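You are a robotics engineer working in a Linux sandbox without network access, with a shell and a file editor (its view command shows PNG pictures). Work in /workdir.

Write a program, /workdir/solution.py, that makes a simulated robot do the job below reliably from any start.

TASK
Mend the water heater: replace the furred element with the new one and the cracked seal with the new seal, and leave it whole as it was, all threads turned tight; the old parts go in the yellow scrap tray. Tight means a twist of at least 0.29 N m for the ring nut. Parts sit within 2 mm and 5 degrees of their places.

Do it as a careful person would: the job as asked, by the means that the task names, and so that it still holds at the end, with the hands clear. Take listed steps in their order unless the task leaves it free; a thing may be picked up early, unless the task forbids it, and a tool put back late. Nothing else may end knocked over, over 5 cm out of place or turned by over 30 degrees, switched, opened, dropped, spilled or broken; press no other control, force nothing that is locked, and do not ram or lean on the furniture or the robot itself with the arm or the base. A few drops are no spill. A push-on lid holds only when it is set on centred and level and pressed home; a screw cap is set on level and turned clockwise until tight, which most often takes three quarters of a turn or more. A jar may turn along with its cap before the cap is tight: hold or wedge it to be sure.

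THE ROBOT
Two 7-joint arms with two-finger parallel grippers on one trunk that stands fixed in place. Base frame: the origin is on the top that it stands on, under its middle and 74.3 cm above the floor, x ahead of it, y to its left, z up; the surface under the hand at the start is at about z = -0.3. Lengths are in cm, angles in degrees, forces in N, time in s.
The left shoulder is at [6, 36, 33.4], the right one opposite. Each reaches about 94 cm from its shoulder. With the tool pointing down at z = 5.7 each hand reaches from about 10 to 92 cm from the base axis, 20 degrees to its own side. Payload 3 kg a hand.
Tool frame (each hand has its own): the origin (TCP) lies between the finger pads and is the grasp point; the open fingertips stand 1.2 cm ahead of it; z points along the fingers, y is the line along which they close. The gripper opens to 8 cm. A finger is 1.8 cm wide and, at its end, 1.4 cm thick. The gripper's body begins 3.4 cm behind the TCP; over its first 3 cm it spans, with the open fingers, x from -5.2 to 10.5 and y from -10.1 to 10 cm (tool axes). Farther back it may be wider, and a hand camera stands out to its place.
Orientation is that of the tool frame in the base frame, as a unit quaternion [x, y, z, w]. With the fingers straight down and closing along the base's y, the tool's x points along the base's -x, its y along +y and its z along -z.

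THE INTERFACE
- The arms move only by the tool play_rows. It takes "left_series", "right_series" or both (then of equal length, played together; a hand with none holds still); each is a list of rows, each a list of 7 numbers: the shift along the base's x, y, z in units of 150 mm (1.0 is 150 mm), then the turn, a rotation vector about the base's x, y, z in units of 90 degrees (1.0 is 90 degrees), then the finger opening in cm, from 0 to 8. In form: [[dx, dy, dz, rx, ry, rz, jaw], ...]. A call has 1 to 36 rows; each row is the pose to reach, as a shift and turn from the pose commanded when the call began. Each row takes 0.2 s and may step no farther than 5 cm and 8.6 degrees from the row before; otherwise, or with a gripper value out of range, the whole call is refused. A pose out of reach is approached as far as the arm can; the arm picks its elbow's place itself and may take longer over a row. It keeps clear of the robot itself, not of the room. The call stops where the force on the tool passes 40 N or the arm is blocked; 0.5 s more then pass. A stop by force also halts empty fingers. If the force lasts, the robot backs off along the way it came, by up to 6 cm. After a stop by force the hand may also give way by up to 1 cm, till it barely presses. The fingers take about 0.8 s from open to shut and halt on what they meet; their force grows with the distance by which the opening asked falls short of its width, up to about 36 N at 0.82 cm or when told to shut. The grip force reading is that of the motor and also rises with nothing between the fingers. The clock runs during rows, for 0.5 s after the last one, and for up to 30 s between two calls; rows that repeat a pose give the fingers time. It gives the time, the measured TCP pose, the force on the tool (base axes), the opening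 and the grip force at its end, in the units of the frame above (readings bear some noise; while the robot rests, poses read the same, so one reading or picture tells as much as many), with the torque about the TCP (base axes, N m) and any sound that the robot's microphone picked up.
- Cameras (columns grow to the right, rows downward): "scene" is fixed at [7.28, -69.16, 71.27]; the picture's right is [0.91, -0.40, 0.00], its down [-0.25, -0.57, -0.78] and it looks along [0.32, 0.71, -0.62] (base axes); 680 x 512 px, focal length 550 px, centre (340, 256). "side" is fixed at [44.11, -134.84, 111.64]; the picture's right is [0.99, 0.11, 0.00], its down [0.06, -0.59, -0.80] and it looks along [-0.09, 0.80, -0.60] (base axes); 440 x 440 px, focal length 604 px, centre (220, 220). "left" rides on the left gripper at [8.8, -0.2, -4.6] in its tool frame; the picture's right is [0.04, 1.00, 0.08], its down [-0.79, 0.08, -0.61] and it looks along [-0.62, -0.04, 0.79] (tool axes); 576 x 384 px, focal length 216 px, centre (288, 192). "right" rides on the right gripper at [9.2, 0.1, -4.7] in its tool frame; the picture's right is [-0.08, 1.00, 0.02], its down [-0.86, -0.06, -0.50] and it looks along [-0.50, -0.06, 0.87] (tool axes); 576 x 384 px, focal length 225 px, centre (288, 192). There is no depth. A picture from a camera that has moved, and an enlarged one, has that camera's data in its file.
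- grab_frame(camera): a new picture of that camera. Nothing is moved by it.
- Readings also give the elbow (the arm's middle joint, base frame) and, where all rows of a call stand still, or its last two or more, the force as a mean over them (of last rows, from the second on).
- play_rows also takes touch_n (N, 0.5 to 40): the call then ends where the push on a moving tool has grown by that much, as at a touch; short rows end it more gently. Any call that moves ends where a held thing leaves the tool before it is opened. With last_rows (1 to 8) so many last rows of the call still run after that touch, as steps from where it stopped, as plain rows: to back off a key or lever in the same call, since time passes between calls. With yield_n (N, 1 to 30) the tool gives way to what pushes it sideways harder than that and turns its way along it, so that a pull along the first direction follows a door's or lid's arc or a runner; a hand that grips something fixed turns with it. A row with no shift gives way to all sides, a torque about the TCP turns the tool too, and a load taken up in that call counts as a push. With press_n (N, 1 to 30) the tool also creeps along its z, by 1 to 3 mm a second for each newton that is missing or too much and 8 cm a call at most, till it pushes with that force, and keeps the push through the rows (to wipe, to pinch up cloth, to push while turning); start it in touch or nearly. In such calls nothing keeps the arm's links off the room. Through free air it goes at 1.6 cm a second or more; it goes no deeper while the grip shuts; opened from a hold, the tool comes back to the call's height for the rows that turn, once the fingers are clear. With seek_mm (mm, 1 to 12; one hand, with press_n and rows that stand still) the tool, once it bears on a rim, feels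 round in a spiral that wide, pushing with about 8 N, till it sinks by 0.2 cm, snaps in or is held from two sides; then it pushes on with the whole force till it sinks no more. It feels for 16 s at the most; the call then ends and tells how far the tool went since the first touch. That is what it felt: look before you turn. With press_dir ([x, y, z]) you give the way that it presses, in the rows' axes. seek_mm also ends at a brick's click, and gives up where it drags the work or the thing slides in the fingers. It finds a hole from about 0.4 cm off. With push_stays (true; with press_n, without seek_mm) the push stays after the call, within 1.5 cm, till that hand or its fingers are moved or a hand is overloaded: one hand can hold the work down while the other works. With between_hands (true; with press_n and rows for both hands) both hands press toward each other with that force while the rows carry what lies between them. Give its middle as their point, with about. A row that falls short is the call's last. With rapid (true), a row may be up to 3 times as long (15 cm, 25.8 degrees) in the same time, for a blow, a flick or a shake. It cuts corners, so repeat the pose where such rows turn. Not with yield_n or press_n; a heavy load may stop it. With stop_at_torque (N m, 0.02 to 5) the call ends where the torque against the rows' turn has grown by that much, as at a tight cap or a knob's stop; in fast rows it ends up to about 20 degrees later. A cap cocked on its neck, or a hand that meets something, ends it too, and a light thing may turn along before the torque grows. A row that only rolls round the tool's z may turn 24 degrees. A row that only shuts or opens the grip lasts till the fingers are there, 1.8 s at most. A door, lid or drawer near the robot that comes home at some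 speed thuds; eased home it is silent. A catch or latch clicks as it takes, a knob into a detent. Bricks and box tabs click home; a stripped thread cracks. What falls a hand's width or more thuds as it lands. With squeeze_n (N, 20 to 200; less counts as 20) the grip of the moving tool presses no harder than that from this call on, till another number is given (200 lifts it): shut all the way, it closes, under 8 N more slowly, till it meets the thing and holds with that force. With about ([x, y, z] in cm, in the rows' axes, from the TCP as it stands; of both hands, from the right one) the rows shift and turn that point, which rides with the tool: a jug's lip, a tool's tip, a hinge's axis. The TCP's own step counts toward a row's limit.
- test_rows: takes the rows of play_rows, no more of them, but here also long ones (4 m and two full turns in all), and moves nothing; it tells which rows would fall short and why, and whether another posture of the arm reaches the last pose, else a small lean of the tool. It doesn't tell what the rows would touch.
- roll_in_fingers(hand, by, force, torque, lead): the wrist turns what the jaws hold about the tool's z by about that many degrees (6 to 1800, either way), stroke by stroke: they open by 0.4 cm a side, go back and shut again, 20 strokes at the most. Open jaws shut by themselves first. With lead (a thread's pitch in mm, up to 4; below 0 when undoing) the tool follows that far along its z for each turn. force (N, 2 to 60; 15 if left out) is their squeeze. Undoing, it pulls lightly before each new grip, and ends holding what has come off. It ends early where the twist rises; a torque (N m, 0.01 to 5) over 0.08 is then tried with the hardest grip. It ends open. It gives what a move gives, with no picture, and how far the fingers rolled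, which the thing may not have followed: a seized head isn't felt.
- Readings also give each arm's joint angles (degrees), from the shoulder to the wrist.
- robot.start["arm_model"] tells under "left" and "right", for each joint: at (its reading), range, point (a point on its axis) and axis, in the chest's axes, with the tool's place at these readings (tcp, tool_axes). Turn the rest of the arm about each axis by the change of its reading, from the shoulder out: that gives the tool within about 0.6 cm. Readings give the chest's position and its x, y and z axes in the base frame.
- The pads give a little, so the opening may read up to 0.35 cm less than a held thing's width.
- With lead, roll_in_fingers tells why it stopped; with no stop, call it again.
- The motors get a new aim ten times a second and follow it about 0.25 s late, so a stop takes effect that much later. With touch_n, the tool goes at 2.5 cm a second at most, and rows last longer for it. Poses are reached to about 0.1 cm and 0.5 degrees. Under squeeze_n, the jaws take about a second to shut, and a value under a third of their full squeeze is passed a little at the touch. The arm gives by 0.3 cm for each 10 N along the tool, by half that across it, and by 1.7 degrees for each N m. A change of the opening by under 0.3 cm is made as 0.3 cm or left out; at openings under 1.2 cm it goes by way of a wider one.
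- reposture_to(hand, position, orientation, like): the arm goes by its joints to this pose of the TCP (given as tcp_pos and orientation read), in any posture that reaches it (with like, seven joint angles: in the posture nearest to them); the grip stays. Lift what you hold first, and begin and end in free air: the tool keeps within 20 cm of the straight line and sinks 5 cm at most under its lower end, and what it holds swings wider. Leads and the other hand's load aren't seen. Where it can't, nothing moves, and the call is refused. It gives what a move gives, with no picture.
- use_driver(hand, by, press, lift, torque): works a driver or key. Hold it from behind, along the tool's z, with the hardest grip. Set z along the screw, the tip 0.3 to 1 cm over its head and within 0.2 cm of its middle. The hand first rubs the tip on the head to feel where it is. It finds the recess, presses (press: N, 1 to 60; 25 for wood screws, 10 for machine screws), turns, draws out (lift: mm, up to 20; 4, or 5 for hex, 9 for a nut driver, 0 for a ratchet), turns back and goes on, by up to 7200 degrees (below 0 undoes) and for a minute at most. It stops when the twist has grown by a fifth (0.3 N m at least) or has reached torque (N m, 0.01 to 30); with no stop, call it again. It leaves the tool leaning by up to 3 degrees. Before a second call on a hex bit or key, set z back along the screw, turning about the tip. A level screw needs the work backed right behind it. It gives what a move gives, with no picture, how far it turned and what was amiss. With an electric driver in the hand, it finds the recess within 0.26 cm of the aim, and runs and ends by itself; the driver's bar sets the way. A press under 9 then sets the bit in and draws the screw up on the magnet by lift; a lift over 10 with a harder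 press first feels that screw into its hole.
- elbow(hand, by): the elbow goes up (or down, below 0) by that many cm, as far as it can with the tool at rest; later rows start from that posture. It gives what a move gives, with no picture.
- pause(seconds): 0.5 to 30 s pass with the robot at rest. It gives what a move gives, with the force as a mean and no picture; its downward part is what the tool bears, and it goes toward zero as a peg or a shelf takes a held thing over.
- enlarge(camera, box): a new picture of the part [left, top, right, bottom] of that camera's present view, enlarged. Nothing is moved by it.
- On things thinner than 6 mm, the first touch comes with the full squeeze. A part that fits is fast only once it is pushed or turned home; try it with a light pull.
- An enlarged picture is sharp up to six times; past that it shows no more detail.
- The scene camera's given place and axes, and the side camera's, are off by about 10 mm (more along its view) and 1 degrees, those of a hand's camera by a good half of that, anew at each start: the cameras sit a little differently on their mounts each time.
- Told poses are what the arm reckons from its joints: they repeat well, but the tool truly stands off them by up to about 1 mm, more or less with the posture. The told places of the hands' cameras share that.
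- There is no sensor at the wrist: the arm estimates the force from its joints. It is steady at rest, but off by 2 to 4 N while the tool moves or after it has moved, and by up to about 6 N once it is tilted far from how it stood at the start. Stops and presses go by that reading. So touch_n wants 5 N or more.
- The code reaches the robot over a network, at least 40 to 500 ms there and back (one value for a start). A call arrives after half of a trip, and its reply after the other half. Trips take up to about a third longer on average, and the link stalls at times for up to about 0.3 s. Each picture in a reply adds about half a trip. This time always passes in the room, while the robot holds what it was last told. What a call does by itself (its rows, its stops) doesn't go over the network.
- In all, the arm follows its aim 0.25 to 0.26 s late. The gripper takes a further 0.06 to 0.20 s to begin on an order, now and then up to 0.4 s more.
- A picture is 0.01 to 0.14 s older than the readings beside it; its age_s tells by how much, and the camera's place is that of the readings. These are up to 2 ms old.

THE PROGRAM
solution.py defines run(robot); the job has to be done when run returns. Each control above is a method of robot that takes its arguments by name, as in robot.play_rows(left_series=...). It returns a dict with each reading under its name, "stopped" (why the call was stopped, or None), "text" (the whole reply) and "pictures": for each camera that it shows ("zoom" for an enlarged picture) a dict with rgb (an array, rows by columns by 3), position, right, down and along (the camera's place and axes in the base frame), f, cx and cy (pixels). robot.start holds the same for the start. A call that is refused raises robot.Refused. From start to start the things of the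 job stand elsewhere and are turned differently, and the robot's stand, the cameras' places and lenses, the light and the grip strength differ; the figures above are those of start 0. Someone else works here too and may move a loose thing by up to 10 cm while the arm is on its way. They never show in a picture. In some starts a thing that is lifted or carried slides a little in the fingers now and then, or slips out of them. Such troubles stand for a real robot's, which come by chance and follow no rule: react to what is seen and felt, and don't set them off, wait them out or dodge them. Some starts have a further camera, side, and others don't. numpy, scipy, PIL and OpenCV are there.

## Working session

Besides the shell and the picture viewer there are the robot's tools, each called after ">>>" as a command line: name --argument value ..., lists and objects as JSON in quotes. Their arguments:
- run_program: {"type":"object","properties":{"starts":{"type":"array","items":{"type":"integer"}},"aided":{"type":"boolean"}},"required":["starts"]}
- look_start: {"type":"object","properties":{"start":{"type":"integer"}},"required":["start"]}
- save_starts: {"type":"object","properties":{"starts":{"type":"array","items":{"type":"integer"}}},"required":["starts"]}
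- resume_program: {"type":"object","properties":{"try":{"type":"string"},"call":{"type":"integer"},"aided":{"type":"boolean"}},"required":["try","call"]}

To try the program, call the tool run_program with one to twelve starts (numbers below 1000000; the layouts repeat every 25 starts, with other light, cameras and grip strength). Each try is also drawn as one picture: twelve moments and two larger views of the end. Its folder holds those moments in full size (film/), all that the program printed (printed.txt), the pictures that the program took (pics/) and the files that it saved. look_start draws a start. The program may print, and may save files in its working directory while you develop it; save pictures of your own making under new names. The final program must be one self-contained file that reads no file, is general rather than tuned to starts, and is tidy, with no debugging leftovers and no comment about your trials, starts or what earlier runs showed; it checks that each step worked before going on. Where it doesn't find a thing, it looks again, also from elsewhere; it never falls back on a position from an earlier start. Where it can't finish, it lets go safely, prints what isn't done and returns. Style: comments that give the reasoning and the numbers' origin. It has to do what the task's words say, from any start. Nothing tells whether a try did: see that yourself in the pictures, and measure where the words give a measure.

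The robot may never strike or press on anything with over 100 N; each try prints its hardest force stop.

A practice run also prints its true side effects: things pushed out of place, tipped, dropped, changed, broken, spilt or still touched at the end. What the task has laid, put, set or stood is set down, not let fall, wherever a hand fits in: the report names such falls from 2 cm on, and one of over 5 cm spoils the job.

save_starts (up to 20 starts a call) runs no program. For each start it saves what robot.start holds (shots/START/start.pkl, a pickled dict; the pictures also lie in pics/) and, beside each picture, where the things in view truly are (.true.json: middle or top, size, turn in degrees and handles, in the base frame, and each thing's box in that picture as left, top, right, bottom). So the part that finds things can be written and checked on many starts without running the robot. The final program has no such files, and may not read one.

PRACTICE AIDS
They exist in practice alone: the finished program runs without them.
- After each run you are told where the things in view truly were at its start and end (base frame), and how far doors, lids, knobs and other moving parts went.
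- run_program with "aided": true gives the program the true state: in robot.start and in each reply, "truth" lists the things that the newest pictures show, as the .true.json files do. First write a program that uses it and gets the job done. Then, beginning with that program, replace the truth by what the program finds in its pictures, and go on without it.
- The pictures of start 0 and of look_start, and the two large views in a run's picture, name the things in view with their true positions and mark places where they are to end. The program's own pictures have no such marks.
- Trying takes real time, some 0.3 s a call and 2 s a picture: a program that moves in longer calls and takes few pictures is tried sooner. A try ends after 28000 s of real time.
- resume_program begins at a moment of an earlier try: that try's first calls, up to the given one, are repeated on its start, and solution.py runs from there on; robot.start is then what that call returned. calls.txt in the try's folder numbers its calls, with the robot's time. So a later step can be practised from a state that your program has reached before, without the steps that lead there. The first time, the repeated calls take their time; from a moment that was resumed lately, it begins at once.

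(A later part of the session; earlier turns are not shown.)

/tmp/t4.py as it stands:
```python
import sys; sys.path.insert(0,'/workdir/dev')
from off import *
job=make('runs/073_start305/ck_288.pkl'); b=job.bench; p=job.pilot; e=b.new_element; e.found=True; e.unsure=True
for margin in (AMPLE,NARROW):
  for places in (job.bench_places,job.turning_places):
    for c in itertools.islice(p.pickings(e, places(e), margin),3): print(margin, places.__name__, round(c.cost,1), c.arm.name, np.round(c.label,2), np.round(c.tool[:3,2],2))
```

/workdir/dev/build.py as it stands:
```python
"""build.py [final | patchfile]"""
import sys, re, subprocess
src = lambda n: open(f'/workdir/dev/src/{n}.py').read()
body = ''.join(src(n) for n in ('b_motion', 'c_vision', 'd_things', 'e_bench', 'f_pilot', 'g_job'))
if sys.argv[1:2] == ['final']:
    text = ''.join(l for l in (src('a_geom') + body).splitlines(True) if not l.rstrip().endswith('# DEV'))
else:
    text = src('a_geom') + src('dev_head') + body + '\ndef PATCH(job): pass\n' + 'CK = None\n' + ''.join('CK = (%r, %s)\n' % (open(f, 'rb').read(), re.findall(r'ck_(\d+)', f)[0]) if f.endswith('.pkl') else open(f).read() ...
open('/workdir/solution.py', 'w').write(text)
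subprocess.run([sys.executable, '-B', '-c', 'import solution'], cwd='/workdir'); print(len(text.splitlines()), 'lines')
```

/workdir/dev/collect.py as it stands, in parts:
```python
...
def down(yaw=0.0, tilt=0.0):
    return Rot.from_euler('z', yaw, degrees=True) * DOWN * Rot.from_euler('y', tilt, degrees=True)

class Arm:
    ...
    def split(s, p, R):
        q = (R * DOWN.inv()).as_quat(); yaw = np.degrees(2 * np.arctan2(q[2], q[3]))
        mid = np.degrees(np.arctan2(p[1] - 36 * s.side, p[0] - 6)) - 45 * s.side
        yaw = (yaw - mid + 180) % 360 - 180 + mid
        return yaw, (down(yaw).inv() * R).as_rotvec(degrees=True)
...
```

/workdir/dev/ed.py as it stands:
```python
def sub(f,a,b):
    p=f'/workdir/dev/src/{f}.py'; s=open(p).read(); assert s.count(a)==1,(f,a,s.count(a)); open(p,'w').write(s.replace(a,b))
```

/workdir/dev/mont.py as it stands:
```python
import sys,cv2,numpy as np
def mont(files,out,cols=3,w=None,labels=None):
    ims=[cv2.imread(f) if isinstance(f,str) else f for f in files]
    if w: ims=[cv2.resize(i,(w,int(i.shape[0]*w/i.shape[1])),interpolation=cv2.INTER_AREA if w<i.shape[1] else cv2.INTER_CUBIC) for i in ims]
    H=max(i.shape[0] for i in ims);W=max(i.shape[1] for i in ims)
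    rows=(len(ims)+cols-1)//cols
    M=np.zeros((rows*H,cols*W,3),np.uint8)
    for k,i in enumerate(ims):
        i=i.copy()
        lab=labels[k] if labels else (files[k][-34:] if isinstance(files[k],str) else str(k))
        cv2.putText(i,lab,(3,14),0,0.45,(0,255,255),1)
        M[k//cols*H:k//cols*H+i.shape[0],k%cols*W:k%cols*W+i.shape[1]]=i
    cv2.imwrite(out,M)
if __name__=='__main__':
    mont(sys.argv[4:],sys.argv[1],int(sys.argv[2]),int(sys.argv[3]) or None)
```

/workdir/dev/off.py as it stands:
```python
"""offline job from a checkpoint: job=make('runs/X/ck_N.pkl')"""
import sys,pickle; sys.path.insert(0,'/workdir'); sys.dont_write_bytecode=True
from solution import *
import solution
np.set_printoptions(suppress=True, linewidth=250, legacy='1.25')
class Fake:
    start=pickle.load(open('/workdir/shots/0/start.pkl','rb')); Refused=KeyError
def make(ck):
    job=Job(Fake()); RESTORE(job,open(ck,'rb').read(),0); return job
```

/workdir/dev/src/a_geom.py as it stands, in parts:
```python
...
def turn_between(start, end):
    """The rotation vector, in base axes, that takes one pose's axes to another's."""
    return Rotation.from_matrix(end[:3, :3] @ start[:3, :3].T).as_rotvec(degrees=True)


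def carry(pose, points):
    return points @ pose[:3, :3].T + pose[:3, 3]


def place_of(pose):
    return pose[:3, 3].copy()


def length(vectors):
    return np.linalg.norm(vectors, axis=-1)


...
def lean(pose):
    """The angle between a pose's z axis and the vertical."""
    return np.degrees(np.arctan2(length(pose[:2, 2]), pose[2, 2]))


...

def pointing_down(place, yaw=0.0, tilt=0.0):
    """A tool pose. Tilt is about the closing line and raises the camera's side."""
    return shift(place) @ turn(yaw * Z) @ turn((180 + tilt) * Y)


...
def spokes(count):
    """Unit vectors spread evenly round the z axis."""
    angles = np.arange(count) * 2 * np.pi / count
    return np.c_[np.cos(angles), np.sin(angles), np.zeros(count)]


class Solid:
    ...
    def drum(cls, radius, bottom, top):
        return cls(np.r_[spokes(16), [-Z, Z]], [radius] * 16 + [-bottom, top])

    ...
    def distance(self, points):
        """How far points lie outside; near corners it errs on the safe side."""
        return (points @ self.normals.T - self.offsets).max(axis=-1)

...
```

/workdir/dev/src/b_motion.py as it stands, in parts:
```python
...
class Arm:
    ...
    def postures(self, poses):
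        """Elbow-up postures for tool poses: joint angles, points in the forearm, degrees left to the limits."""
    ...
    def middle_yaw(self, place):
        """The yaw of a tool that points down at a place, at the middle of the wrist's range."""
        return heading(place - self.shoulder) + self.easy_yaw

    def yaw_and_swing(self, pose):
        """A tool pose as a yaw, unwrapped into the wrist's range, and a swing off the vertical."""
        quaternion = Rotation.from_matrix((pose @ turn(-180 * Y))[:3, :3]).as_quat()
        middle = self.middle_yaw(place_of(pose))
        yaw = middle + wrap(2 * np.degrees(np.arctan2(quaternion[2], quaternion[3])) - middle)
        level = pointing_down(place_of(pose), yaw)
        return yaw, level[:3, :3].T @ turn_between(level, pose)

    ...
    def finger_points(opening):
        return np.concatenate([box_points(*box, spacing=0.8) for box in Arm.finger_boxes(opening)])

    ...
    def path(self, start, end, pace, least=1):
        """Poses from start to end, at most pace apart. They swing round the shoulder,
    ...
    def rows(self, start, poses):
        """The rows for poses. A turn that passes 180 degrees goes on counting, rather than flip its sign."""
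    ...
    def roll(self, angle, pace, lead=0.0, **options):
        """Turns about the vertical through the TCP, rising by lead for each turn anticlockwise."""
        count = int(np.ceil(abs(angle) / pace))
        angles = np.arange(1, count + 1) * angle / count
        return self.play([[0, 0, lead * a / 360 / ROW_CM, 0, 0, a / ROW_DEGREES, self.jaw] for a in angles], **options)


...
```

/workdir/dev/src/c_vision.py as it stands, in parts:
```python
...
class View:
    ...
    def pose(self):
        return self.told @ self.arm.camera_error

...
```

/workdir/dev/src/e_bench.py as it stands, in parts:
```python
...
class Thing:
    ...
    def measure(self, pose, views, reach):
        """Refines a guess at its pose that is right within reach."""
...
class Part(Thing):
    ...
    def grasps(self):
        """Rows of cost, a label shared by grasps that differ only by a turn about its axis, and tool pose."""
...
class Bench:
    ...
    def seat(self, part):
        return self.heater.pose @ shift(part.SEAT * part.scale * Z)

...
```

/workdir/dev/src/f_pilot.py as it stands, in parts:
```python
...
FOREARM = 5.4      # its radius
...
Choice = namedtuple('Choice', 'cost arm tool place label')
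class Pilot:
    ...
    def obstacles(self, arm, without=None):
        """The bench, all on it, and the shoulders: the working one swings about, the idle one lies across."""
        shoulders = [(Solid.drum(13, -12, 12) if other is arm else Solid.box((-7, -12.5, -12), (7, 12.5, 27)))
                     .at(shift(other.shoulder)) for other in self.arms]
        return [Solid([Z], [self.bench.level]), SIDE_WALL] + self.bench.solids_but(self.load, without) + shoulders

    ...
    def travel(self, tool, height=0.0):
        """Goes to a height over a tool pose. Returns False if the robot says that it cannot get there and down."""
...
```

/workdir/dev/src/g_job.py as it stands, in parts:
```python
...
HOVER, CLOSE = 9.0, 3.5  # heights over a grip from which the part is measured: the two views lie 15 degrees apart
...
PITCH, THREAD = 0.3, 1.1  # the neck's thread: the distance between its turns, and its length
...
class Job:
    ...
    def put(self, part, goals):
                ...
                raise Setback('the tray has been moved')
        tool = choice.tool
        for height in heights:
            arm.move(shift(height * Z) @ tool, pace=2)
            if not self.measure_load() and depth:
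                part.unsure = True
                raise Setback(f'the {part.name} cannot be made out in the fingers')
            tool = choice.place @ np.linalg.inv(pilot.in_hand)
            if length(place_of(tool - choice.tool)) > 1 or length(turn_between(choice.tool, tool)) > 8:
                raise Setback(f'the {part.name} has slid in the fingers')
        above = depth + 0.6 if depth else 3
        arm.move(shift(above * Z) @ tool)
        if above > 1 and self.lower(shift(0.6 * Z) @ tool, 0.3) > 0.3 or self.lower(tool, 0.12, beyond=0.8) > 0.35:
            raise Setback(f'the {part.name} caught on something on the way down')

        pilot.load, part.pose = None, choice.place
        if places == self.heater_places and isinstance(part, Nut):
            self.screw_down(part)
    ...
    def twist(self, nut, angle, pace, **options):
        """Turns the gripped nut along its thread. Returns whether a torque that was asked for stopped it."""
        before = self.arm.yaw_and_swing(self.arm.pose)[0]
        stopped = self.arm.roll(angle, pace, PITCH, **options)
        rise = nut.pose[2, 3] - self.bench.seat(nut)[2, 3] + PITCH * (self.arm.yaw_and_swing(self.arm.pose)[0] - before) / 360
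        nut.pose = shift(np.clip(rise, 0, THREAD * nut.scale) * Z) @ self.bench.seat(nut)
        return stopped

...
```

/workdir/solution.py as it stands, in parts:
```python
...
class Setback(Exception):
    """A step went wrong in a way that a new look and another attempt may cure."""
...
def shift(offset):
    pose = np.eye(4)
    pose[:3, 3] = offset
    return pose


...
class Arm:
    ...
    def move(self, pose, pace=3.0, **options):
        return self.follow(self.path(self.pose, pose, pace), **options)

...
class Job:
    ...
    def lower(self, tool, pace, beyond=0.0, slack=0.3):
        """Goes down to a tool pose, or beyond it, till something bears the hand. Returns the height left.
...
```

```bash
cd /workdir && cat > /tmp/why.py <<'E'
def why(job,e,n=12):
    p=job.pilot; G=e.grasps(); rows=[]
    for arm in p.arms:
        solids=p.obstacles(arm, e if isinstance(e,Seal) else None)
        J,F,S=arm.postures([g[2] for g in G])
        for g,j,f,s in zip(G,J,F,S):
            if s>2:
                hand=carry(g[2],arm.body_points); fing=carry(g[2],arm.finger_points(e.opening))
                d=[sol.distance(hand).min() for sol in solids]; h=[sol.distance(hand+HOVER*Z).min() for sol in solids]; t=[sol.distance(fing).min() for sol in solids]; l=[sol.distance(f).min()-FOREARM for sol in solids[:-2]]
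                rows.append((min(d+h+t+l),arm.name,np.round(g[1],1),round(s),'slant',round(180-lean(g[2])),'dip',round(g[2][2,1],2),'body',round(min(d),1),np.argmin(d),'hover',round(min(h),1),np.argmin(h),'tips',round(min(t),2),np.argmin(t),'link',round(min(l),1),np.argmin(l)))
    for r in sorted(rows,key=lambda r:-r[0])[:n]: print(*r[1:])
E
echo "exec(open('/tmp/why.py').read()); why(job,e)" >> /tmp/t4.py; echo "exec(open('/tmp/why.py').read()); print(place_of(s.pose), s.pose[:3,2]); why(job,s)" >> /tmp/t3.py; python3 /tmp/t4.py; python3 /tmp/t3.py | tail -13
```

```text
left [ 10.9   0.  -30. ] 33 slant 54 dip -0.0 body -0.9 3 hover -1.1 31 tips -0.04 5 link 0.8 3
left [ 10.9   0.  -40. ] 42 slant 44 dip -0.0 body -1.2 4 hover -1.3 31 tips -0.1 5 link 2.7 3
right [ 10.9   0.  -30. ] 8 slant 54 dip -0.0 body -0.9 3 hover -1.6 31 tips -0.04 5 link 2.8 3
right [ 10.9   0.  -40. ] 3 slant 44 dip -0.0 body -1.2 4 hover -1.6 31 tips -0.1 5 link 3.0 4
left [10.9  0.  50. ] 11 slant 37 dip 0.26 body -1.8 4 hover -1.8 4 tips -0.34 5 link 2.3 3
left [ 10.9   0.  -50. ] 52 slant 34 dip -0.0 body -1.8 4 hover -1.8 4 tips 0.05 5 link 4.2 3
left [ 10.9   0.  -50. ] 38 slant 37 dip 0.26 body -1.3 4 hover -1.9 31 tips 0.34 0 link 5.8 2
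left [ 10.9   0.  -50. ] 51 slant 37 dip -0.26 body -1.8 4 hover -1.9 31 tips -0.34 5 link 2.3 3
right [ 10.9   0.  -40. ] 5 slant 46 dip 0.26 body -2.4 3 hover -2.4 3 tips 0.35 0 link 5.2 4
left [ 10.9   0.  -40. ] 29 slant 46 dip 0.26 body -2.4 3 hover -2.4 3 tips 0.35 0 link 3.6 2
left [ 10.9   0.  -40. ] 51 slant 46 dip -0.26 body -1.1 4 hover -2.5 31 tips -0.17 5 link 0.9 3
left [ 10.9   0.  -30. ] 41 slant 55 dip -0.26 body -1.0 5 hover -2.6 31 tips -0.27 5 link -0.6 3
[30.61 13.51  1.8 ] [-0.16  0.75  0.64]
right [ 1.5 -2.1 60. ] 23 slant 10 dip -0.0 body -0.0 28 hover 2.4 9 tips -0.35 18 link 2.6 9
left [ 1.5 -2.1 60. ] 13 slant 10 dip -0.0 body 0.3 28 hover 2.4 9 tips -0.35 18 link 5.7 9
right [ 1.5 -2.1 50. ] 22 slant 0 dip -0.0 body 0.2 28 hover 3.0 9 tips -0.37 18 link 4.5 9
right [  1.7   2.1 -40. ] 57 slant 10 dip 0.0 body -0.3 11 hover 2.8 29 tips -0.37 18 link 5.8 9
right [ 1.7 -2.1 40. ] 22 slant 10 dip -0.0 body -0.0 28 hover 2.7 29 tips -0.37 18 link 5.8 9
left [ 1.7 -2.1 40. ] 2 slant 10 dip -0.0 body -0.0 28 hover 2.6 29 tips -0.37 18 link 4.2 29
left [ 1.7 -2.1 50. ] 10 slant 11 dip -0.2 body 0.1 10 hover 2.5 29 tips -0.37 18 link 7.1 29
right [ 1.7 -2.1 50. ] 22 slant 0 dip -0.0 body 0.3 28 hover 3.1 9 tips -0.39 18 link 4.6 9
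right [  1.5   2.1 -30. ] 55 slant 22 dip -0.2 body -0.3 29 hover 1.9 29 tips -0.4 18 link 6.3 9
right [ 1.5 -2.1 30. ] 43 slant 22 dip 0.2 body -0.3 29 hover 1.5 29 tips -0.4 18 link 6.3 9
right [  1.7   2.1 -50. ] 52 slant 11 dip -0.2 body 0.1 28 hover 3.0 9 tips -0.4 16 link 4.4 9
right [ 1.7 -2.1 50. ] 52 slant 11 dip 0.2 body 0.3 28 hover 3.0 9 tips -0.4 16 link 4.4 9
```

```bash
cd /workdir && sed -n 196,217p runs/072_start305/calls.txt | tr '\n' ';'; echo; sed -n 192,215p runs/072_start309/calls.txt | tr '\n' ';'; echo; cat > dev/pic_at.py <<'E'
"""pic_at.py run:call,call ... -> /tmp/m.png (pictures of unaided runs by call number)"""
import sys,glob,re; sys.path.insert(0,'/workdir/dev')
from mont import mont
fs=[];ls=[]
for a in sys.argv[1:]:
    run,cs=a.split(':'); lo,hi=map(int,cs.split('-'))
    calls=[int(l.split()[0]) for l in open(f'/workdir/runs/{run}/calls.txt') if 'enlarge' in l or 'grab_frame' in l]
    pics=sorted((f for f in glob.glob(f'/workdir/runs/{run}/pics/*.png') if not f.split('/')[-1].startswith('000')),key=lambda f:int(f.split('/')[-1].split('_')[0]))
    assert len(calls)==len(pics),(len(calls),len(pics))
    for c,p in zip(calls,pics):
        if lo<=c<=hi: fs.append(p); ls.append(f'{run} call {c}')
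mont(fs,'/tmp/m.png',4,380,ls)
E
rm -f /tmp/m.png; python3 dev/pic_at.py 072_start305:196-215 072_start309:192-215
```

```text
196 417.1 s play_rows;197 418.4 s play_rows;198 418.7 s enlarge;199 420.8 s play_rows;200 421.2 s enlarge;201 424.9 s play_rows;202 426.7 s play_rows;203 428.8 s play_rows;204 429.6 s test_rows;205 434.8 s play_rows;206 439.8 s play_rows;207 441.1 s play_rows;208 442.5 s play_rows;209 444.5 s play_rows;210 445.7 s play_rows;211 447.5 s play_rows;212 450.3 s pause;213 453.5 s play_rows;214 454.4 s test_rows;215 456.9 s play_rows;216 459.7 s pause;217 461.4 s play_rows;
192 362.8 s play_rows;193 364.4 s play_rows;194 365.3 s play_rows;195 365.4 s enlarge;196 366.9 s play_rows;197 366.9 s enlarge;198 369.2 s play_rows;199 370.6 s play_rows;200 372.4 s play_rows;201 372.5 s enlarge;202 373.5 s test_rows;203 378.5 s play_rows;204 383.2 s play_rows;205 384.2 s play_rows;206 384.3 s enlarge;207 385.7 s play_rows;208 388.3 s play_rows;209 389.5 s play_rows;210 390.5 s play_rows;211 392.4 s play_rows;212 395.0 s pause;213 398.0 s play_rows;214 398.0 s enlarge;215 399.5 s test_rows;
```

View /tmp/m.png

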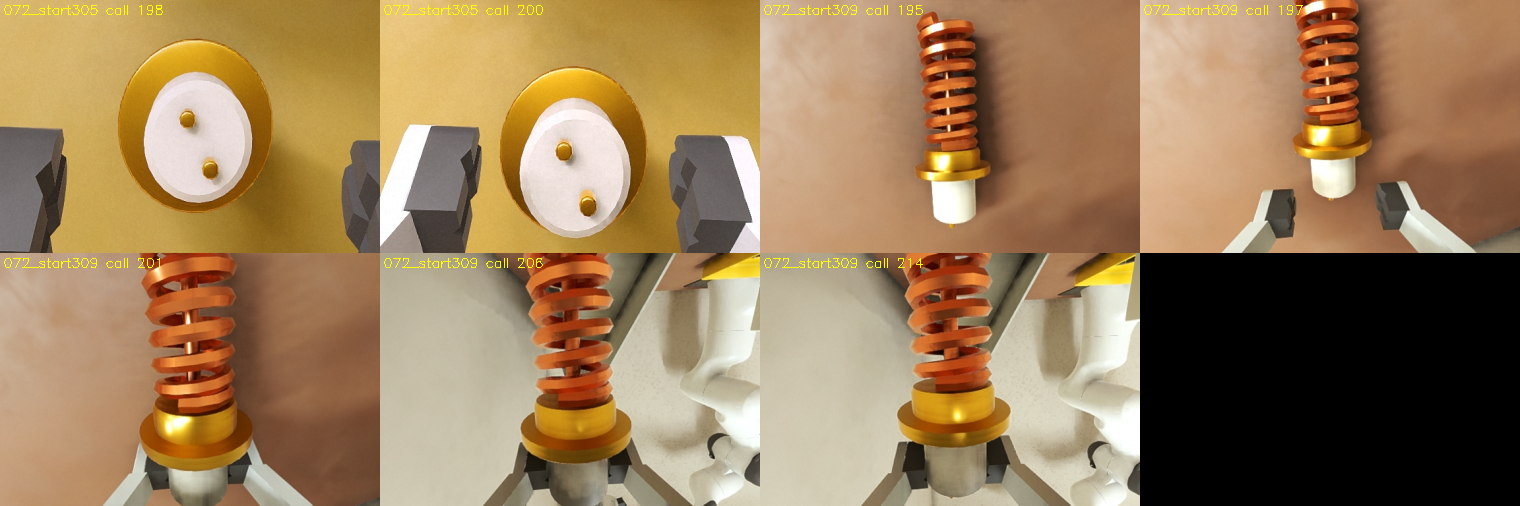

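```bash
cd /workdir && python3 - <<'E'
import sys; sys.path.insert(0,'dev')
from ed import sub
sub('g_job','''        above = depth + 0.6 if depth else 3
        arm.move(shift(above * Z) @ tool)
        if above > 1 and self.lower(shift(0.6 * Z) @ tool, 0.3) > 0.3 or self.lower(tool, 0.12, beyond=0.8) > 0.35:
            raise Setback(f'the {part.name} caught on something on the way down')
''','''        # On the open bench the hand may lean far, and then knows less well how low its load hangs.
        if self.land(tool, depth + 0.6 if depth else 3) > (0.35 if depth else 0.9):
            raise Setback(f'the {part.name} caught on something on the way down')
''')
sub('g_job','''    def put(self, part, goals):
''','''    def land(self, tool, height):
        """Lowers the load from a height over a tool pose, gently for the last 0.6 cm. Returns the height left."""
        self.arm.move(shift(height * Z) @ tool)
        left = 0.6 + self.lower(shift(0.6 * Z) @ tool, 0.3) if height > 1 else 0
        return left if left > 0.9 else self.lower(tool, 0.12, beyond=0.8)

    def put(self, part, goals):
''')
E
python3 dev/build.py final >/dev/null; awk 'length>120' solution.py
```

```text
            change = np.linalg.solve(rates.T * weights @ rates + np.eye(len(steps)), -rates.T * weights @ miss - amounts)
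        self.hull = size * np.concatenate([spokes(12) * drum[0] + z * Z for drum in drums for z in drum[1:]] + [[0 * Z]])
            return max([*known, *(self.measure(pose, views, reach) for pose in poses)], key=lambda each: each.shares[-1])
        places = [(cost, place @ spin) for cost, place in places for spin in (spins if lean(place) > 5 else [np.eye(4)])]
        choices = [Choice(cost, arm, tool, part.pose, label) for cost, label, tool in part.grasps() for arm in self.arms]
            self.pilot.travel(pointing_down(neck + height * Z, arm.middle_yaw(neck) + np.sign(arm.easy_yaw) * yaw, tilt))
            if length(place_of(part.pose @ grip - choice.tool)) > 1 or length(turn_between(choice.place, part.pose)) > 8:
            if not (bench.tray.found and length(place_of(bench.tray.pose - before)) < 1 and pilot.travel(choice.tool, HOVER)):
        """The task allows 2 mm and 5 degrees. Seal and element may ride a little higher till the nut draws them down."""
        rise = nut.pose[2, 3] - self.bench.seat(nut)[2, 3] + PITCH * (self.arm.yaw_and_swing(self.arm.pose)[0] - before) / 360
```

```bash
cd /workdir && python3 - <<'E'
import sys; sys.path.insert(0,'dev')
from ed import sub
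sub('c_vision','''            change = np.linalg.solve(rates.T * weights @ rates + np.eye(len(steps)), -rates.T * weights @ miss - amounts)
''','''            pulls = rates.T * weights
            change = np.linalg.solve(pulls @ rates + np.eye(len(steps)), -pulls @ miss - amounts)
''')
sub('e_bench','''        self.hull = size * np.concatenate([spokes(12) * drum[0] + z * Z for drum in drums for z in drum[1:]] + [[0 * Z]])
''','''        rims = [radius * spokes(12) + height * Z for radius, *heights in drums for height in heights]
        self.hull = size * np.concatenate(rims + [[0 * Z]])
''')
sub('e_bench','''            return max([*known, *(self.measure(pose, views, reach) for pose in poses)], key=lambda each: each.shares[-1])
''','''            sightings = [*known, *(self.measure(pose, views, reach) for pose in poses)]
            return max(sightings, key=lambda each: each.shares[-1])
''')
sub('f_pilot','''        places = [(cost, place @ spin) for cost, place in places for spin in (spins if lean(place) > 5 else [np.eye(4)])]
''','''        places = [(cost, place @ spin) for cost, place in places
                  for spin in (spins if lean(place) > 5 else [np.eye(4)])]
''')
sub('f_pilot','''        choices = [Choice(cost, arm, tool, part.pose, label) for cost, label, tool in part.grasps() for arm in self.arms]
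''','''        choices = [Choice(cost, arm, tool, part.pose, label)
                   for cost, label, tool in part.grasps() for arm in self.arms]
''')
sub('f_pilot','''            self.pilot.travel(pointing_down(neck + height * Z, arm.middle_yaw(neck) + np.sign(arm.easy_yaw) * yaw, tilt))
''','''            facing = arm.middle_yaw(neck) + np.sign(arm.easy_yaw) * yaw
            self.pilot.travel(pointing_down(neck + height * Z, facing, tilt))
''')
sub('a_geom','''def pointing_down(''','''def far_apart(pose, other):
    """Whether two poses differ by more than the margins of a planned move allow for."""
    return length(place_of(pose - other)) > 1 or length(turn_between(pose, other)) > 8


def pointing_down(''')
sub('g_job','''            if length(place_of(part.pose @ grip - choice.tool)) > 1 or length(turn_between(choice.place, part.pose)) > 8:
''','''            if far_apart(part.pose @ grip, choice.tool):
''')
sub('g_job','''            if length(place_of(tool - choice.tool)) > 1 or length(turn_between(choice.tool, tool)) > 8:
''','''            if far_apart(tool, choice.tool):
''')
sub('g_job','''            if not (bench.tray.found and length(place_of(bench.tray.pose - before)) < 1 and pilot.travel(choice.tool, HOVER)):
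''','''            stayed = bench.tray.found and length(place_of(bench.tray.pose - before)) < 1
            if not (stayed and pilot.travel(choice.tool, HOVER)):
''')
sub('g_job','''"""The task allows 2 mm and 5 degrees. Seal and element may ride a little higher till the nut draws them down."""''','''"""The task allows 2 mm and 5 degrees. Seal and element may ride higher till the nut draws them down."""''')
sub('g_job','''        before = self.arm.yaw_and_swing(self.arm.pose)[0]
        stopped = self.arm.roll(angle, pace, PITCH, **options)
        rise = nut.pose[2, 3] - self.bench.seat(nut)[2, 3] + PITCH * (self.arm.yaw_and_swing(self.arm.pose)[0] - before) / 360
        nut.pose = shift(np.clip(rise, 0, THREAD * nut.scale) * Z) @ self.bench.seat(nut)
''','''        arm, seat = self.arm, self.bench.seat(nut)
        before = arm.yaw_and_swing(arm.pose)[0]
        stopped = arm.roll(angle, pace, PITCH, **options)
        rise = nut.pose[2, 3] - seat[2, 3] + PITCH * (arm.yaw_and_swing(arm.pose)[0] - before) / 360
        nut.pose = shift(np.clip(rise, 0, THREAD * nut.scale) * Z) @ seat
''')
E
python3 dev/build.py
```

```text
1836 lines
```

>>> run_program --starts '[312,313,314,315,316,317,318,319,320,321,322,323]' --aided true

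```text
start 312: the program ran to its end; ended at 651 s after 351 calls; force stops 0; side effects: none; picture: runs/076_start312/film.png
truly, at the start (base frame, cm): new seal middle [32.3, -26.8, 0.2], turned 15.0 degrees; new element middle [25.8, -14.3, 5.4], turned -24.0 degrees; ring nut middle [33.6, -1.5, 11.0], turned -91.0 degrees; furred element middle [33.6, -1.5, 9.6], turned -91.0 degrees; yellow scrap tray top [34.5, 16.4, 0.2], turned -85.0 degrees; leaflet middle [57.4, 18.6, 13.9], turned -91.0 degrees; element stand middle [48.4, -12.1, 4.0], turned -144.0 degrees; yellow scrap tray middle [34.5, 16.4, 1.4], turned -85.0 degrees
truly, at the end (base frame, cm): new seal middle [33.6, -1.4, 11.1], turned 57.0 degrees; new element middle [33.5, -1.5, 9.6], turned 88.0 degrees; ring nut middle [33.6, -1.5, 11.0], turned -136.0 degrees; furred element middle [29.2, 17.7, 5.9], turned -65.0 degrees; cracked seal middle [39.4, 20.8, 0.6], turned -47.0 degrees; yellow scrap tray top [34.5, 16.4, 0.2], turned -85.0 degrees
The heater is mended, and the old parts are in the tray.
[651 52] end elbow (37.01, 651.1) press None

start 313: the program ran to its end; ended at 748 s after 352 calls; force stops 0; side effects: none; picture: runs/076_start313/film.png
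truly, at the start (base frame, cm): new seal middle [19.1, -13.6, 0.2], turned 47.0 degrees; new element middle [17.9, -28.8, 5.9], turned -162.0 degrees; ring nut middle [33.4, -4.8, 12.0], turned -85.0 degrees; furred element middle [33.4, -4.8, 10.4], turned -85.0 degrees; yellow scrap tray top [21.8, 18.1, 0.1], turned -94.0 degrees; leaflet middle [52.2, 19.8, 14.0], turned -81.0 degrees; element stand middle [39.1, -21.0, 4.4], turned -3.0 degrees
truly, at the end (base frame, cm): new seal middle [33.4, -4.7, 12.0], turned 31.0 degrees; new element middle [33.4, -4.7, 10.4], turned -86.0 degrees; ring nut middle [33.4, -4.8, 11.9], turned 96.0 degrees; furred element middle [16.7, 14.3, 6.3], turned -34.0 degrees; cracked seal middle [26.7, 19.8, 0.6], turned 26.0 degrees; yellow scrap tray top [21.8, 18.1, 0.1], turned -94.0 degrees
The heater is mended, and the old parts are in the tray.
[748 59] end elbow (36.92, 25.2) press None

start 314: the program ran to its end; ended at 634 s after 320 calls; force stops 0; side effects: none; picture: runs/076_start314/film.png
truly, at the start (base frame, cm): new seal middle [31.1, -23.4, 0.4], turned -143.0 degrees; new element middle [48.7, -11.5, 6.0], turned -179.0 degrees; ring nut middle [35.0, -6.9, 12.0], turned -94.0 degrees; furred element middle [35.0, -6.9, 10.5], turned -94.0 degrees; yellow scrap tray top [35.3, 17.1, 0.3], turned -90.0 degrees; leaflet middle [60.7, 22.6, 14.2], turned -97.0 degrees; element stand middle [42.1, -31.9, 4.5], turned -75.0 degrees
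truly, at the end (base frame, cm): new seal middle [34.9, -7.0, 12.1], turned -86.0 degrees; new element middle [35.0, -6.9, 10.5], turned -95.0 degrees; ring nut middle [35.0, -6.9, 11.9], turned 64.0 degrees; furred element middle [30.5, 14.8, 6.4], turned -49.0 degrees; cracked seal middle [40.3, 17.0, 0.8], turned -50.0 degrees; yellow scrap tray top [35.3, 17.1, 0.3], turned -90.0 degrees
Trying again to screw the ring nut on tight: the ring nut is not where it was.
The heater is mended, and the old parts are in the tray.
[634 54] end elbow (36.51, 633.5) press None

start 315: the program ran to its end; ended at 605 s after 325 calls; force stops 0; side effects: none; picture: runs/076_start315/film.png
truly, at the start (base frame, cm): new seal middle [23.2, 8.3, -0.4], turned 57.0 degrees; new element middle [55.6, -23.3, 5.0], turned 136.0 degrees; ring nut middle [36.1, 0.6, 10.8], turned -94.0 degrees; furred element middle [36.1, 0.6, 9.3], turned -94.0 degrees; yellow scrap tray top [30.9, 22.6, -0.5], turned -94.0 degrees; leaflet middle [58.7, 29.0, 11.5], turned -91.0 degrees; yellow scrap tray middle [30.9, 22.6, 0.5], turned -94.0 degrees; element stand middle [39.8, -17.2, 3.6], turned -120.0 degrees
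truly, at the end (base frame, cm): new seal middle [36.1, 0.6, 10.9], turned 97.0 degrees; new element middle [36.1, 0.6, 9.3], turned 87.0 degrees; ring nut middle [36.1, 0.6, 10.7], turned -54.0 degrees; furred element middle [26.6, 24.7, 5.4], turned -54.0 degrees; cracked seal middle [36.3, 24.1, 0.0], turned -12.0 degrees; yellow scrap tray top [30.9, 22.6, -0.5], turned -94.0 degrees
The heater is mended, and the old parts are in the tray.
[605 49] end elbow (36.51, 1.0) press None

start 316: the program ran to its end; ended at 673 s after 305 calls; force stops 0; side effects: none; picture: runs/076_start316/film.png
truly, at the start (base frame, cm): new seal middle [27.9, -8.4, -0.1], turned 64.0 degrees; new element middle [47.1, -15.1, 5.5], turned -144.0 degrees; ring nut middle [35.9, 0.0, 11.4], turned -96.0 degrees; furred element middle [35.9, 0.0, 9.9], turned -96.0 degrees; yellow scrap tray top [34.2, 18.4, -0.2], turned -93.0 degrees; leaflet middle [63.3, 22.2, 12.5], turned -99.0 degrees; element stand middle [34.7, -22.2, 4.0], turned -54.0 degrees; yellow scrap tray middle [34.2, 18.4, 0.8], turned -93.0 degrees
truly, at the end (base frame, cm): new seal middle [36.0, 0.0, 11.4], turned 117.0 degrees; new element middle [36.0, 0.0, 9.9], turned -98.0 degrees; ring nut middle [35.9, 0.0, 11.3], turned 140.0 degrees; furred element middle [29.3, 18.6, 5.8], turned -73.0 degrees; cracked seal middle [39.6, 22.7, 0.3], turned -13.0 degrees; yellow scrap tray top [34.2, 18.4, -0.2], turned -93.0 degrees
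The heater is mended, and the old parts are in the tray.
[673 50] end elbow (37.2, 672.9) press None

start 317: the program ran to its end; ended at 677 s after 339 calls; force stops 0; side effects: none; picture: runs/076_start317/film.png
truly, at the start (base frame, cm): new seal middle [19.9, -12.7, 0.0], turned 46.0 degrees; new element middle [47.8, -14.9, 5.6], turned -89.0 degrees; ring nut middle [30.3, -1.7, 11.7], turned -96.0 degrees; furred element middle [30.3, -1.7, 10.2], turned -96.0 degrees; yellow scrap tray top [28.2, 17.0, -0.1], turned -84.0 degrees; leaflet middle [56.3, 31.3, 12.5], turned -99.0 degrees; element stand middle [39.3, -20.8, 4.1], turned -102.0 degrees
truly, at the end (base frame, cm): new seal middle [30.3, -1.8, 11.7], turned 156.0 degrees; new element middle [30.3, -1.7, 10.2], turned -97.0 degrees; ring nut middle [30.3, -1.7, 11.6], turned 164.0 degrees; furred element middle [22.5, 16.4, 6.1], turned -64.0 degrees; cracked seal middle [31.0, 19.2, 0.4], turned 55.0 degrees; yellow scrap tray top [28.2, 17.0, -0.1], turned -84.0 degrees
Trying again to fit the new seal: the new seal does not sit right.
The heater is mended, and the old parts are in the tray.
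[676 58] end elbow (37.62, 676.4) press None

start 318: the program ran to its end; ended at 766 s after 363 calls; force stops 0; side effects: none; picture: runs/076_start318/film.png
truly, at the start (base frame, cm): new seal middle [17.6, -18.4, -0.1], turned 79.0 degrees; new element middle [47.5, 2.7, 5.5], turned -148.0 degrees; ring nut middle [36.1, 7.1, 11.5], turned -83.0 degrees; furred element middle [36.1, 7.1, 10.0], turned -83.0 degrees; yellow scrap tray top [30.0, 28.2, -0.2], turned -91.0 degrees; leaflet middle [60.4, 35.0, 13.3], turned -84.0 degrees; yellow scrap tray middle [30.0, 28.2, 1.0], turned -91.0 degrees; element stand middle [45.2, -8.5, 4.0], turned -126.0 degrees
truly, at the end (base frame, cm): new seal middle [36.2, 7.0, 11.6], turned -154.0 degrees; new element middle [36.1, 7.0, 10.0], turned -80.0 degrees; ring nut middle [36.1, 7.1, 11.5], turned -96.0 degrees; furred element middle [35.7, 28.4, 5.9], turned -71.0 degrees; cracked seal middle [27.5, 26.3, 0.3], turned -152.0 degrees; yellow scrap tray top [30.0, 28.2, -0.2], turned -91.0 degrees
Trying again to fit the new seal: the new seal is not where it was.
The heater is mended, and the old parts are in the tray.
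[766 62] end elbow (38.21, 375.4) press None

start 319: the program ran to its end; ended at 686 s after 344 calls; force stops 1, the hardest at 108 N; side effects: none; picture: runs/076_start319/film.png
truly, at the start (base frame, cm): new seal middle [16.1, -20.5, -0.1], turned 161.0 degrees; new element middle [43.6, -19.6, 1.7], turned -141.0 degrees; ring nut middle [26.8, -9.5, 11.9], turned -95.0 degrees; furred element middle [26.8, -9.5, 10.4], turned -95.0 degrees; yellow scrap tray top [24.5, 19.4, -0.2], turned -111.0 degrees; leaflet middle [50.9, 24.4, 12.9], turned -94.0 degrees; element stand middle [27.1, -30.6, 4.2], turned -18.0 degrees
truly, at the end (base frame, cm): new seal middle [26.9, -9.5, 12.0], turned 98.0 degrees; new element middle [26.8, -9.5, 10.4], turned -93.0 degrees; ring nut middle [26.8, -9.5, 11.9], turned -142.0 degrees; furred element middle [30.5, 19.5, 6.1], turned -10.0 degrees; cracked seal middle [19.0, 19.2, 0.3], turned -111.0 degrees; yellow scrap tray top [24.5, 19.4, -0.2], turned -111.0 degrees
The heater is mended, and the old parts are in the tray.
[686 76] end elbow (38.7, 339.6) press None

start 320: the program ran to its end; ended at 1315 s after 581 calls; force stops 0; side effects: none; picture: runs/076_start320/film.png
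truly, at the start (base frame, cm): new seal middle [25.2, -1.9, 0.3], turned -100.0 degrees; new element middle [24.7, -22.1, 5.5], turned -125.0 degrees; ring nut middle [32.4, 0.1, 11.0], turned -90.0 degrees; furred element middle [32.4, 0.1, 9.6], turned -90.0 degrees; yellow scrap tray top [27.3, 19.0, 0.2], turned -92.0 degrees; leaflet middle [58.5, 28.8, 13.8], turned -88.0 degrees; element stand middle [45.5, -7.7, 4.1], turned -82.0 degrees; yellow scrap tray middle [27.3, 19.0, 1.3], turned -92.0 degrees
truly, at the end (base frame, cm): 
Trying again to fit the new seal: stopped in row 17 (left hand): the held thing left the tool.
Trying again to fit the new seal: no hand can get at the new seal.
Trying again to fit the new seal: no hand can get at the new seal.
Trying again to fit the new seal: no hand can get at the new seal.
Trying again to fit the new seal: the new seal is not where it was.
Trying again to fit the new seal: no hand can get at the new seal.
Trying again to fit the new seal: no hand can get at the new seal.
Trying again to fit the new seal: no hand can get at the new seal.
Trying again to fit the new seal: no hand can get at the new seal.
Trying again to fit the new seal: no hand can get at the new seal.
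Trying again to fit the new seal: no hand can get at the new seal.
Trying again to fit the new seal: the new seal is not where it was.
Trying again to fit the new seal: no hand can get at the new seal.
Trying again to fit the new seal: the new seal is not where it was.
Trying again to fit the new seal: the new seal is not where it was.
Stopped: no attempt to fit the new seal worked. Not done: fit the new seal; fit the new element; screw the ring nut on tight; see that the old parts a
[1315 536] end elbow (37.0, 393.7) press None

start 321: the program ran to its end; ended at 593 s after 312 calls; force stops 0; side effects: none; picture: runs/076_start321/film.png
truly, at the start (base frame, cm): new seal middle [16.7, 4.2, 0.4], turned 32.0 degrees; new element middle [30.6, 12.1, 6.9], turned 15.0 degrees; ring nut middle [32.6, 4.9, 12.2], turned -94.0 degrees; furred element middle [32.6, 4.9, 10.6], turned -94.0 degrees; yellow scrap tray top [23.9, 27.5, 0.3], turned -102.0 degrees; leaflet middle [57.5, 22.8, 13.6], turned -99.0 degrees
truly, at the end (base frame, cm): new seal middle [32.7, 5.0, 12.2], turned -31.0 degrees; new element middle [32.6, 5.0, 10.6], turned -93.0 degrees; ring nut middle [32.6, 4.9, 12.1], turned 172.0 degrees; furred element middle [29.3, 28.3, 6.5], turned -63.0 degrees; cracked seal middle [21.3, 27.8, 0.8], turned -66.0 degrees; yellow scrap tray top [23.9, 27.5, 0.3], turned -102.0 degrees
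Trying again to screw the ring nut on tight: the ring nut is not where it was.
The heater is mended, and the old parts are in the tray.
[593 51] end elbow (37.3, 593.4) press None

start 322: the program ran to its end; ended at 590 s after 298 calls; force stops 0; side effects: none; picture: runs/076_start322/film.png
truly, at the start (base frame, cm): new seal middle [51.4, -7.0, -0.5], turned -24.0 degrees; new element middle [23.9, -11.4, 5.4], turned 127.0 degrees; ring nut middle [34.5, -1.8, 11.6], turned -84.0 degrees; furred element middle [34.5, -1.8, 10.0], turned -84.0 degrees; yellow scrap tray top [21.0, 16.1, -0.6], turned -101.0 degrees; leaflet middle [55.5, 26.6, 13.3], turned -76.0 degrees; element stand middle [33.5, -18.8, 3.8], turned -139.0 degrees
truly, at the end (base frame, cm): new seal middle [34.5, -1.8, 11.6], turned -141.0 degrees; new element middle [34.5, -1.8, 10.0], turned 96.0 degrees; ring nut middle [34.5, -1.8, 11.5], turned -108.0 degrees; furred element middle [26.3, 19.1, 5.8], turned -50.0 degrees; cracked seal middle [16.7, 16.9, -0.1], turned -10.0 degrees; yellow scrap tray top [21.0, 16.1, -0.6], turned -101.0 degrees
The heater is mended, and the old parts are in the tray.
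[590 53] end elbow (37.29, 589.7) press None

start 323: the program ran to its end; ended at 795 s after 349 calls; force stops 0; side effects: none; picture: runs/076_start323/film.png
truly, at the start (base frame, cm): new seal middle [28.5, 12.7, -0.4], turned 151.0 degrees; new element middle [52.7, -19.5, 4.7], turned -79.0 degrees; ring nut middle [34.6, 6.5, 10.2], turned -95.0 degrees; furred element middle [34.6, 6.5, 8.8], turned -95.0 degrees; yellow scrap tray top [33.1, 30.1, -0.4], turned -102.0 degrees; leaflet middle [59.8, 28.1, 13.4], turned -94.0 degrees; yellow scrap tray middle [33.1, 30.1, 0.6], turned -102.0 degrees; element stand middle [35.6, -17.0, 3.4], turned -161.0 degrees
truly, at the end (base frame, cm): new seal middle [34.6, 6.5, 10.2], turned 167.0 degrees; new element middle [34.6, 6.5, 8.8], turned -94.0 degrees; ring nut middle [34.6, 6.5, 10.1], turned 166.0 degrees; furred element middle [38.2, 26.8, 5.1], turned -82.0 degrees; cracked seal middle [30.7, 30.5, 0.0], turned 159.0 degrees; yellow scrap tray top [33.1, 30.1, -0.4], turned -102.0 degrees
The heater is mended, and the old parts are in the tray.
[795 55] end elbow (38.2, 444.0) press None
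```

```bash
cd /workdir && sed -n '/== fit the new element/,/== screw/p' runs/076_start319/log.txt | cut -c1-200 | head -32; grep -n "force on the tool p\|passed its" runs/076_start319/log.txt | cut -c1-200 | head -5
```

```text
[418 65] == fit the new element call 214
[435 65]   survey 1 []
[444 71]   go right [ 47.9 -21.2   2.1] [-22.0, array([-0., 15.,  0.])] cost 7.1 [ 11.   0. -70.]
[447 71]   saw#49 new element  [ 37.8  -17.19   0.99] lean 84.1 yaw -23.6 s 1.064 [0.91] ERR [-0.2   0.18 -0.09] tilt 85 dyaw 27.4
[449 71]   saw#50 new element  [ 37.79 -17.24   1.01] lean 84.2 yaw -23.6 s 1.064 [0.9  0.96] ERR [-0.21  0.15 -0.08] tilt 85 dyaw 27.4
[451 71]       r [47.9, -21.27, 2.12] F [1.0, 0.9, 0.3] T 0.16 gap 4.46 0.1 [  0  26  16 138   3  28  34] [6.0]   
[451 71]    lower False 0.01
[455 71]       r [47.88, -21.31, 4.12] F [1.4, 1.3, -3.2] T 0.02 gap 2.84 27.7 [ -1  23  17 139   4  30  33] [32]   
[455 71]   saw#51 new element  [ 37.79 -17.25   2.93] lean 84.1 yaw -24.4 s 1.064 [0.89] ERR [-0.23  0.09 -0.05] tilt 85 dyaw 25.6
[455 71]    in hand [-0.01  0.03  0.05] [-0.2  0.   0.4]
[455 72]    route 0 34 [[48, -21, 6], [48, -22, 13], [48, -23, 13], [48, -24, 13], [48, -25, 13], [48, -26, 13], [48, -28, 13]]
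[464 72]   go right [ 47.8 -27.6  10.4] [91.0, array([  1., -70.,   0.])] cost 7.8 None
[465 72]   saw#52 new element  [ 47.87 -27.49   8.47] lean 0.2 yaw 90.1 s 1.064 [0.97] ERR [ 0.05  0.03 -0.28] tilt 1 dyaw 79.1
[465 72]    in hand [0.02 0.01 0.  ] [ 0.   0.1 -0.1]
[469 72]       r [47.81, -27.64, 11.07] F [-2.6, 1.3, -2.4] T -0.19 gap 2.84 28.0 [-97  85  66 144 -25  39 -96] [6.0]   
[469 72]    lower False 0.0
[472 72]       r [47.82, -27.56, 10.4] F [-1.6, 1.9, -0.3] T -0.19 gap 2.84 28.1 [-96  85  65 144 -26  39 -96] [6.0] the force on the tool   
[472 72]    lower True -0.07
[476 72]   saw#53 new element  [ 47.92 -27.6   -0.6 ] lean 0.2 yaw 90.0 s 1.064 [0.95] ERR [ 0.02  0.02 -0.25] tilt 0 dyaw 79.0
[476 72] == fit the new element call 243
[483 72]    straighten right [-105.   37.  147.  124.   -4.  101.   50.] [  5. -31.  18. 124.  16. 105.  22.]
[488 72]   survey 1 []
[493 73]   go right [ 47.9 -27.6  10.4] [60.0, array([ 0.,  0., -0.])] cost 3.1 [11.  0.  0.]
[495 73]   saw#55 new element  [ 47.93 -27.58  -0.58] lean 0.0 yaw 90.0 s 1.064 [0.97] ERR [ 0.03  0.02 -0.23] tilt 0 dyaw 79.0
[497 73]   saw#56 new element  [ 47.93 -27.6   -0.56] lean 0.1 yaw 90.0 s 1.064 [0.96 0.96] ERR [ 0.03  0.01 -0.21] tilt 0 dyaw 79.0
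[497 73]   saw#56 new element pins [ 47.93 -27.6   -0.56] lean 0.1 yaw 9.7 s 1.064 [1. 1.] ERR [ 0.03  0.01 -0.21] tilt 0 dyaw -1.3
[500 73]       r [47.93, -27.58, 10.4] F [-0.9, 0.7, -1.3] T 0.03 gap 4.46 0.0 [  7   7   4 151  -1  22 -48] [6.0]   
[500 73]    lower False -0.01
[503 73]       r [47.9, -27.6, 12.46] F [0.6, 0.0, -2.2] T 0.05 gap 2.9 28.3 [  7   4   5 152   0  25 -49] [32]   
[503 73]   saw#57 new element  [ 47.95 -27.52   1.45] lean 0.2 yaw 9.7 s 1.064 [0.95] ERR [ 0.04  0.06 -0.29] tilt 0 dyaw -1.3
[503 73]    in hand [-0.11  0.    0.04] [-0.1 -0.3 -0. ]
[503 73]    route 0 32 [[48, -28, 13], [44, -23, 13], [40, -21, 24], [34, -21, 27], [29, -20, 27], [27, -15, 27], [27, -10, 26]]
```

```bash
cd /workdir && grep -v "^\[[0-9 ]*\]       [rl] " runs/076_start320/log.txt | sed -n '/== fit the new seal/,$p' | grep -v "heater\|survey\|straighten" | cut -c1-170 | head -32
```

```text
[301 37] == fit the new seal call 167
[371 48]   go left [24.8 -3.6  1.6] [-15.0, array([0., 0., 0.])] cost 32.2 [ 1.7 -1.9  0. ]
[374 48]   saw#46 new seal  [25.36 -1.89 -0.05] lean 0.3 yaw 0.0 s 0.952 [0.92] ERR [0.16 0.01 0.08] tilt 0 dyaw 10.0
[375 49]   saw#47 new seal  [25.35 -1.89 -0.04] lean 0.3 yaw 0.0 s 0.952 [0.92 0.9 ] ERR [0.16 0.01 0.09] tilt 0 dyaw 10.0
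[378 49]    lower False -0.04
[381 49]   saw#48 new seal  [25.41 -1.84  1.97] lean 0.7 yaw 0.0 s 0.952 [0.99] ERR [ 0.12 -0.04  0.1 ] tilt 0 dyaw 13.0
[381 49]    in hand [-0.07  0.1   0.05] [ 0.1  0.4 -0. ]
[381 49]    route 0 19 [[25, -4, 6], [25, -4, 13], [25, -3, 15], [26, -1, 15], [27, 0, 16], [29, 0, 17], [30, 0, 16]]
Trying again to fit the new seal: stopped in row 17 (left hand): the held thing left the tool.
[392 49] == fit the new seal call 217
[423 50]   find new seal 1.5 [(0.74, [32.0, 0.0, 10.0])]
[423 50]   find new seal 15 [(0.5, [30.0, -3.0, -0.0])]
[423 52]   find new seal 15 [(0.62, [30.0, -6.0, 1.0]), (0.49, [30.0, -3.0, 1.0]), (0.49, [46.0, -11.0, 1.0])]
[423 53]   find new seal 15 [(0.71, [30.0, -6.0, 2.0]), (0.65, [20.0, 15.0, 2.0]), (0.58, [46.0, -11.0, 2.0])]
[423 54]   find new seal 12 [(0.67, [36.0, 24.0, 0.0]), (0.6, [8.0, 4.0, 0.0]), (0.59, [24.0, -23.0, 1.0])]
[423 55]   saw#53 new seal  [32.31  0.19  9.88] lean 10.7 yaw 0.4 s 0.952 [0.65 0.76 0.72 0.68 0.76] ERR [20.86 -4.34  7.51] tilt 67 dyaw -80.6
Trying again to fit the new seal: no hand can get at the new seal.
[462 103] == fit the new seal call 240
[486 104]   find new seal 1.5 [(0.75, [32.0, 0.0, 10.0])]
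[486 104]   find new seal 15 [(0.58, [30.0, -3.0, -0.0])]
[486 105]   find new seal 15 [(0.62, [30.0, -6.0, 1.0]), (0.59, [30.0, -6.0, 1.0]), (0.56, [30.0, -3.0, 1.0])]
[486 107]   find new seal 15 [(0.71, [30.0, -6.0, 2.0]), (0.58, [29.0, 2.0, 2.0]), (0.56, [38.0, 8.0, 3.0])]
[486 108]   find new seal 12 [(0.68, [21.0, 24.0, -0.0]), (0.65, [36.0, 24.0, 0.0]), (0.64, [24.0, -24.0, 0.0])]
[486 110]   saw#58 new seal  [32.28  0.19  9.9 ] lean 13.3 yaw 0.4 s 0.952 [0.67 0.69 0.83 0.67 0.65] ERR [20.85 -4.31  7.52] tilt 67 dyaw -80.6
Trying again to fit the new seal: no hand can get at the new seal.
[526 156] == fit the new seal call 260
[549 156]   find new seal 1.5 [(0.76, [32.0, 0.0, 10.0])]
[549 156]   find new seal 15 [(0.57, [30.0, -3.0, -0.0])]
[549 158]   find new seal 15 [(0.64, [30.0, -6.0, 1.0]), (0.56, [30.0, -3.0, 1.0]), (0.49, [30.0, -3.0, 1.0])]
[549 159]   find new seal 15 [(0.66, [20.0, 15.0, 2.0]), (0.62, [40.0, -2.0, 2.0]), (0.54, [30.0, -3.0, 1.0])]
[549 160]   find new seal 12 [(0.67, [21.0, 24.0, 0.0]), (0.58, [49.0, -25.0, -0.0]), (0.58, [30.0, -3.0, -0.0])]
[549 162]   not located new seal [0.65277778 0.64539007 0.83453237 0.76551724 0.60465116] [32.34302509  0.24242683 10.00618688]
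```

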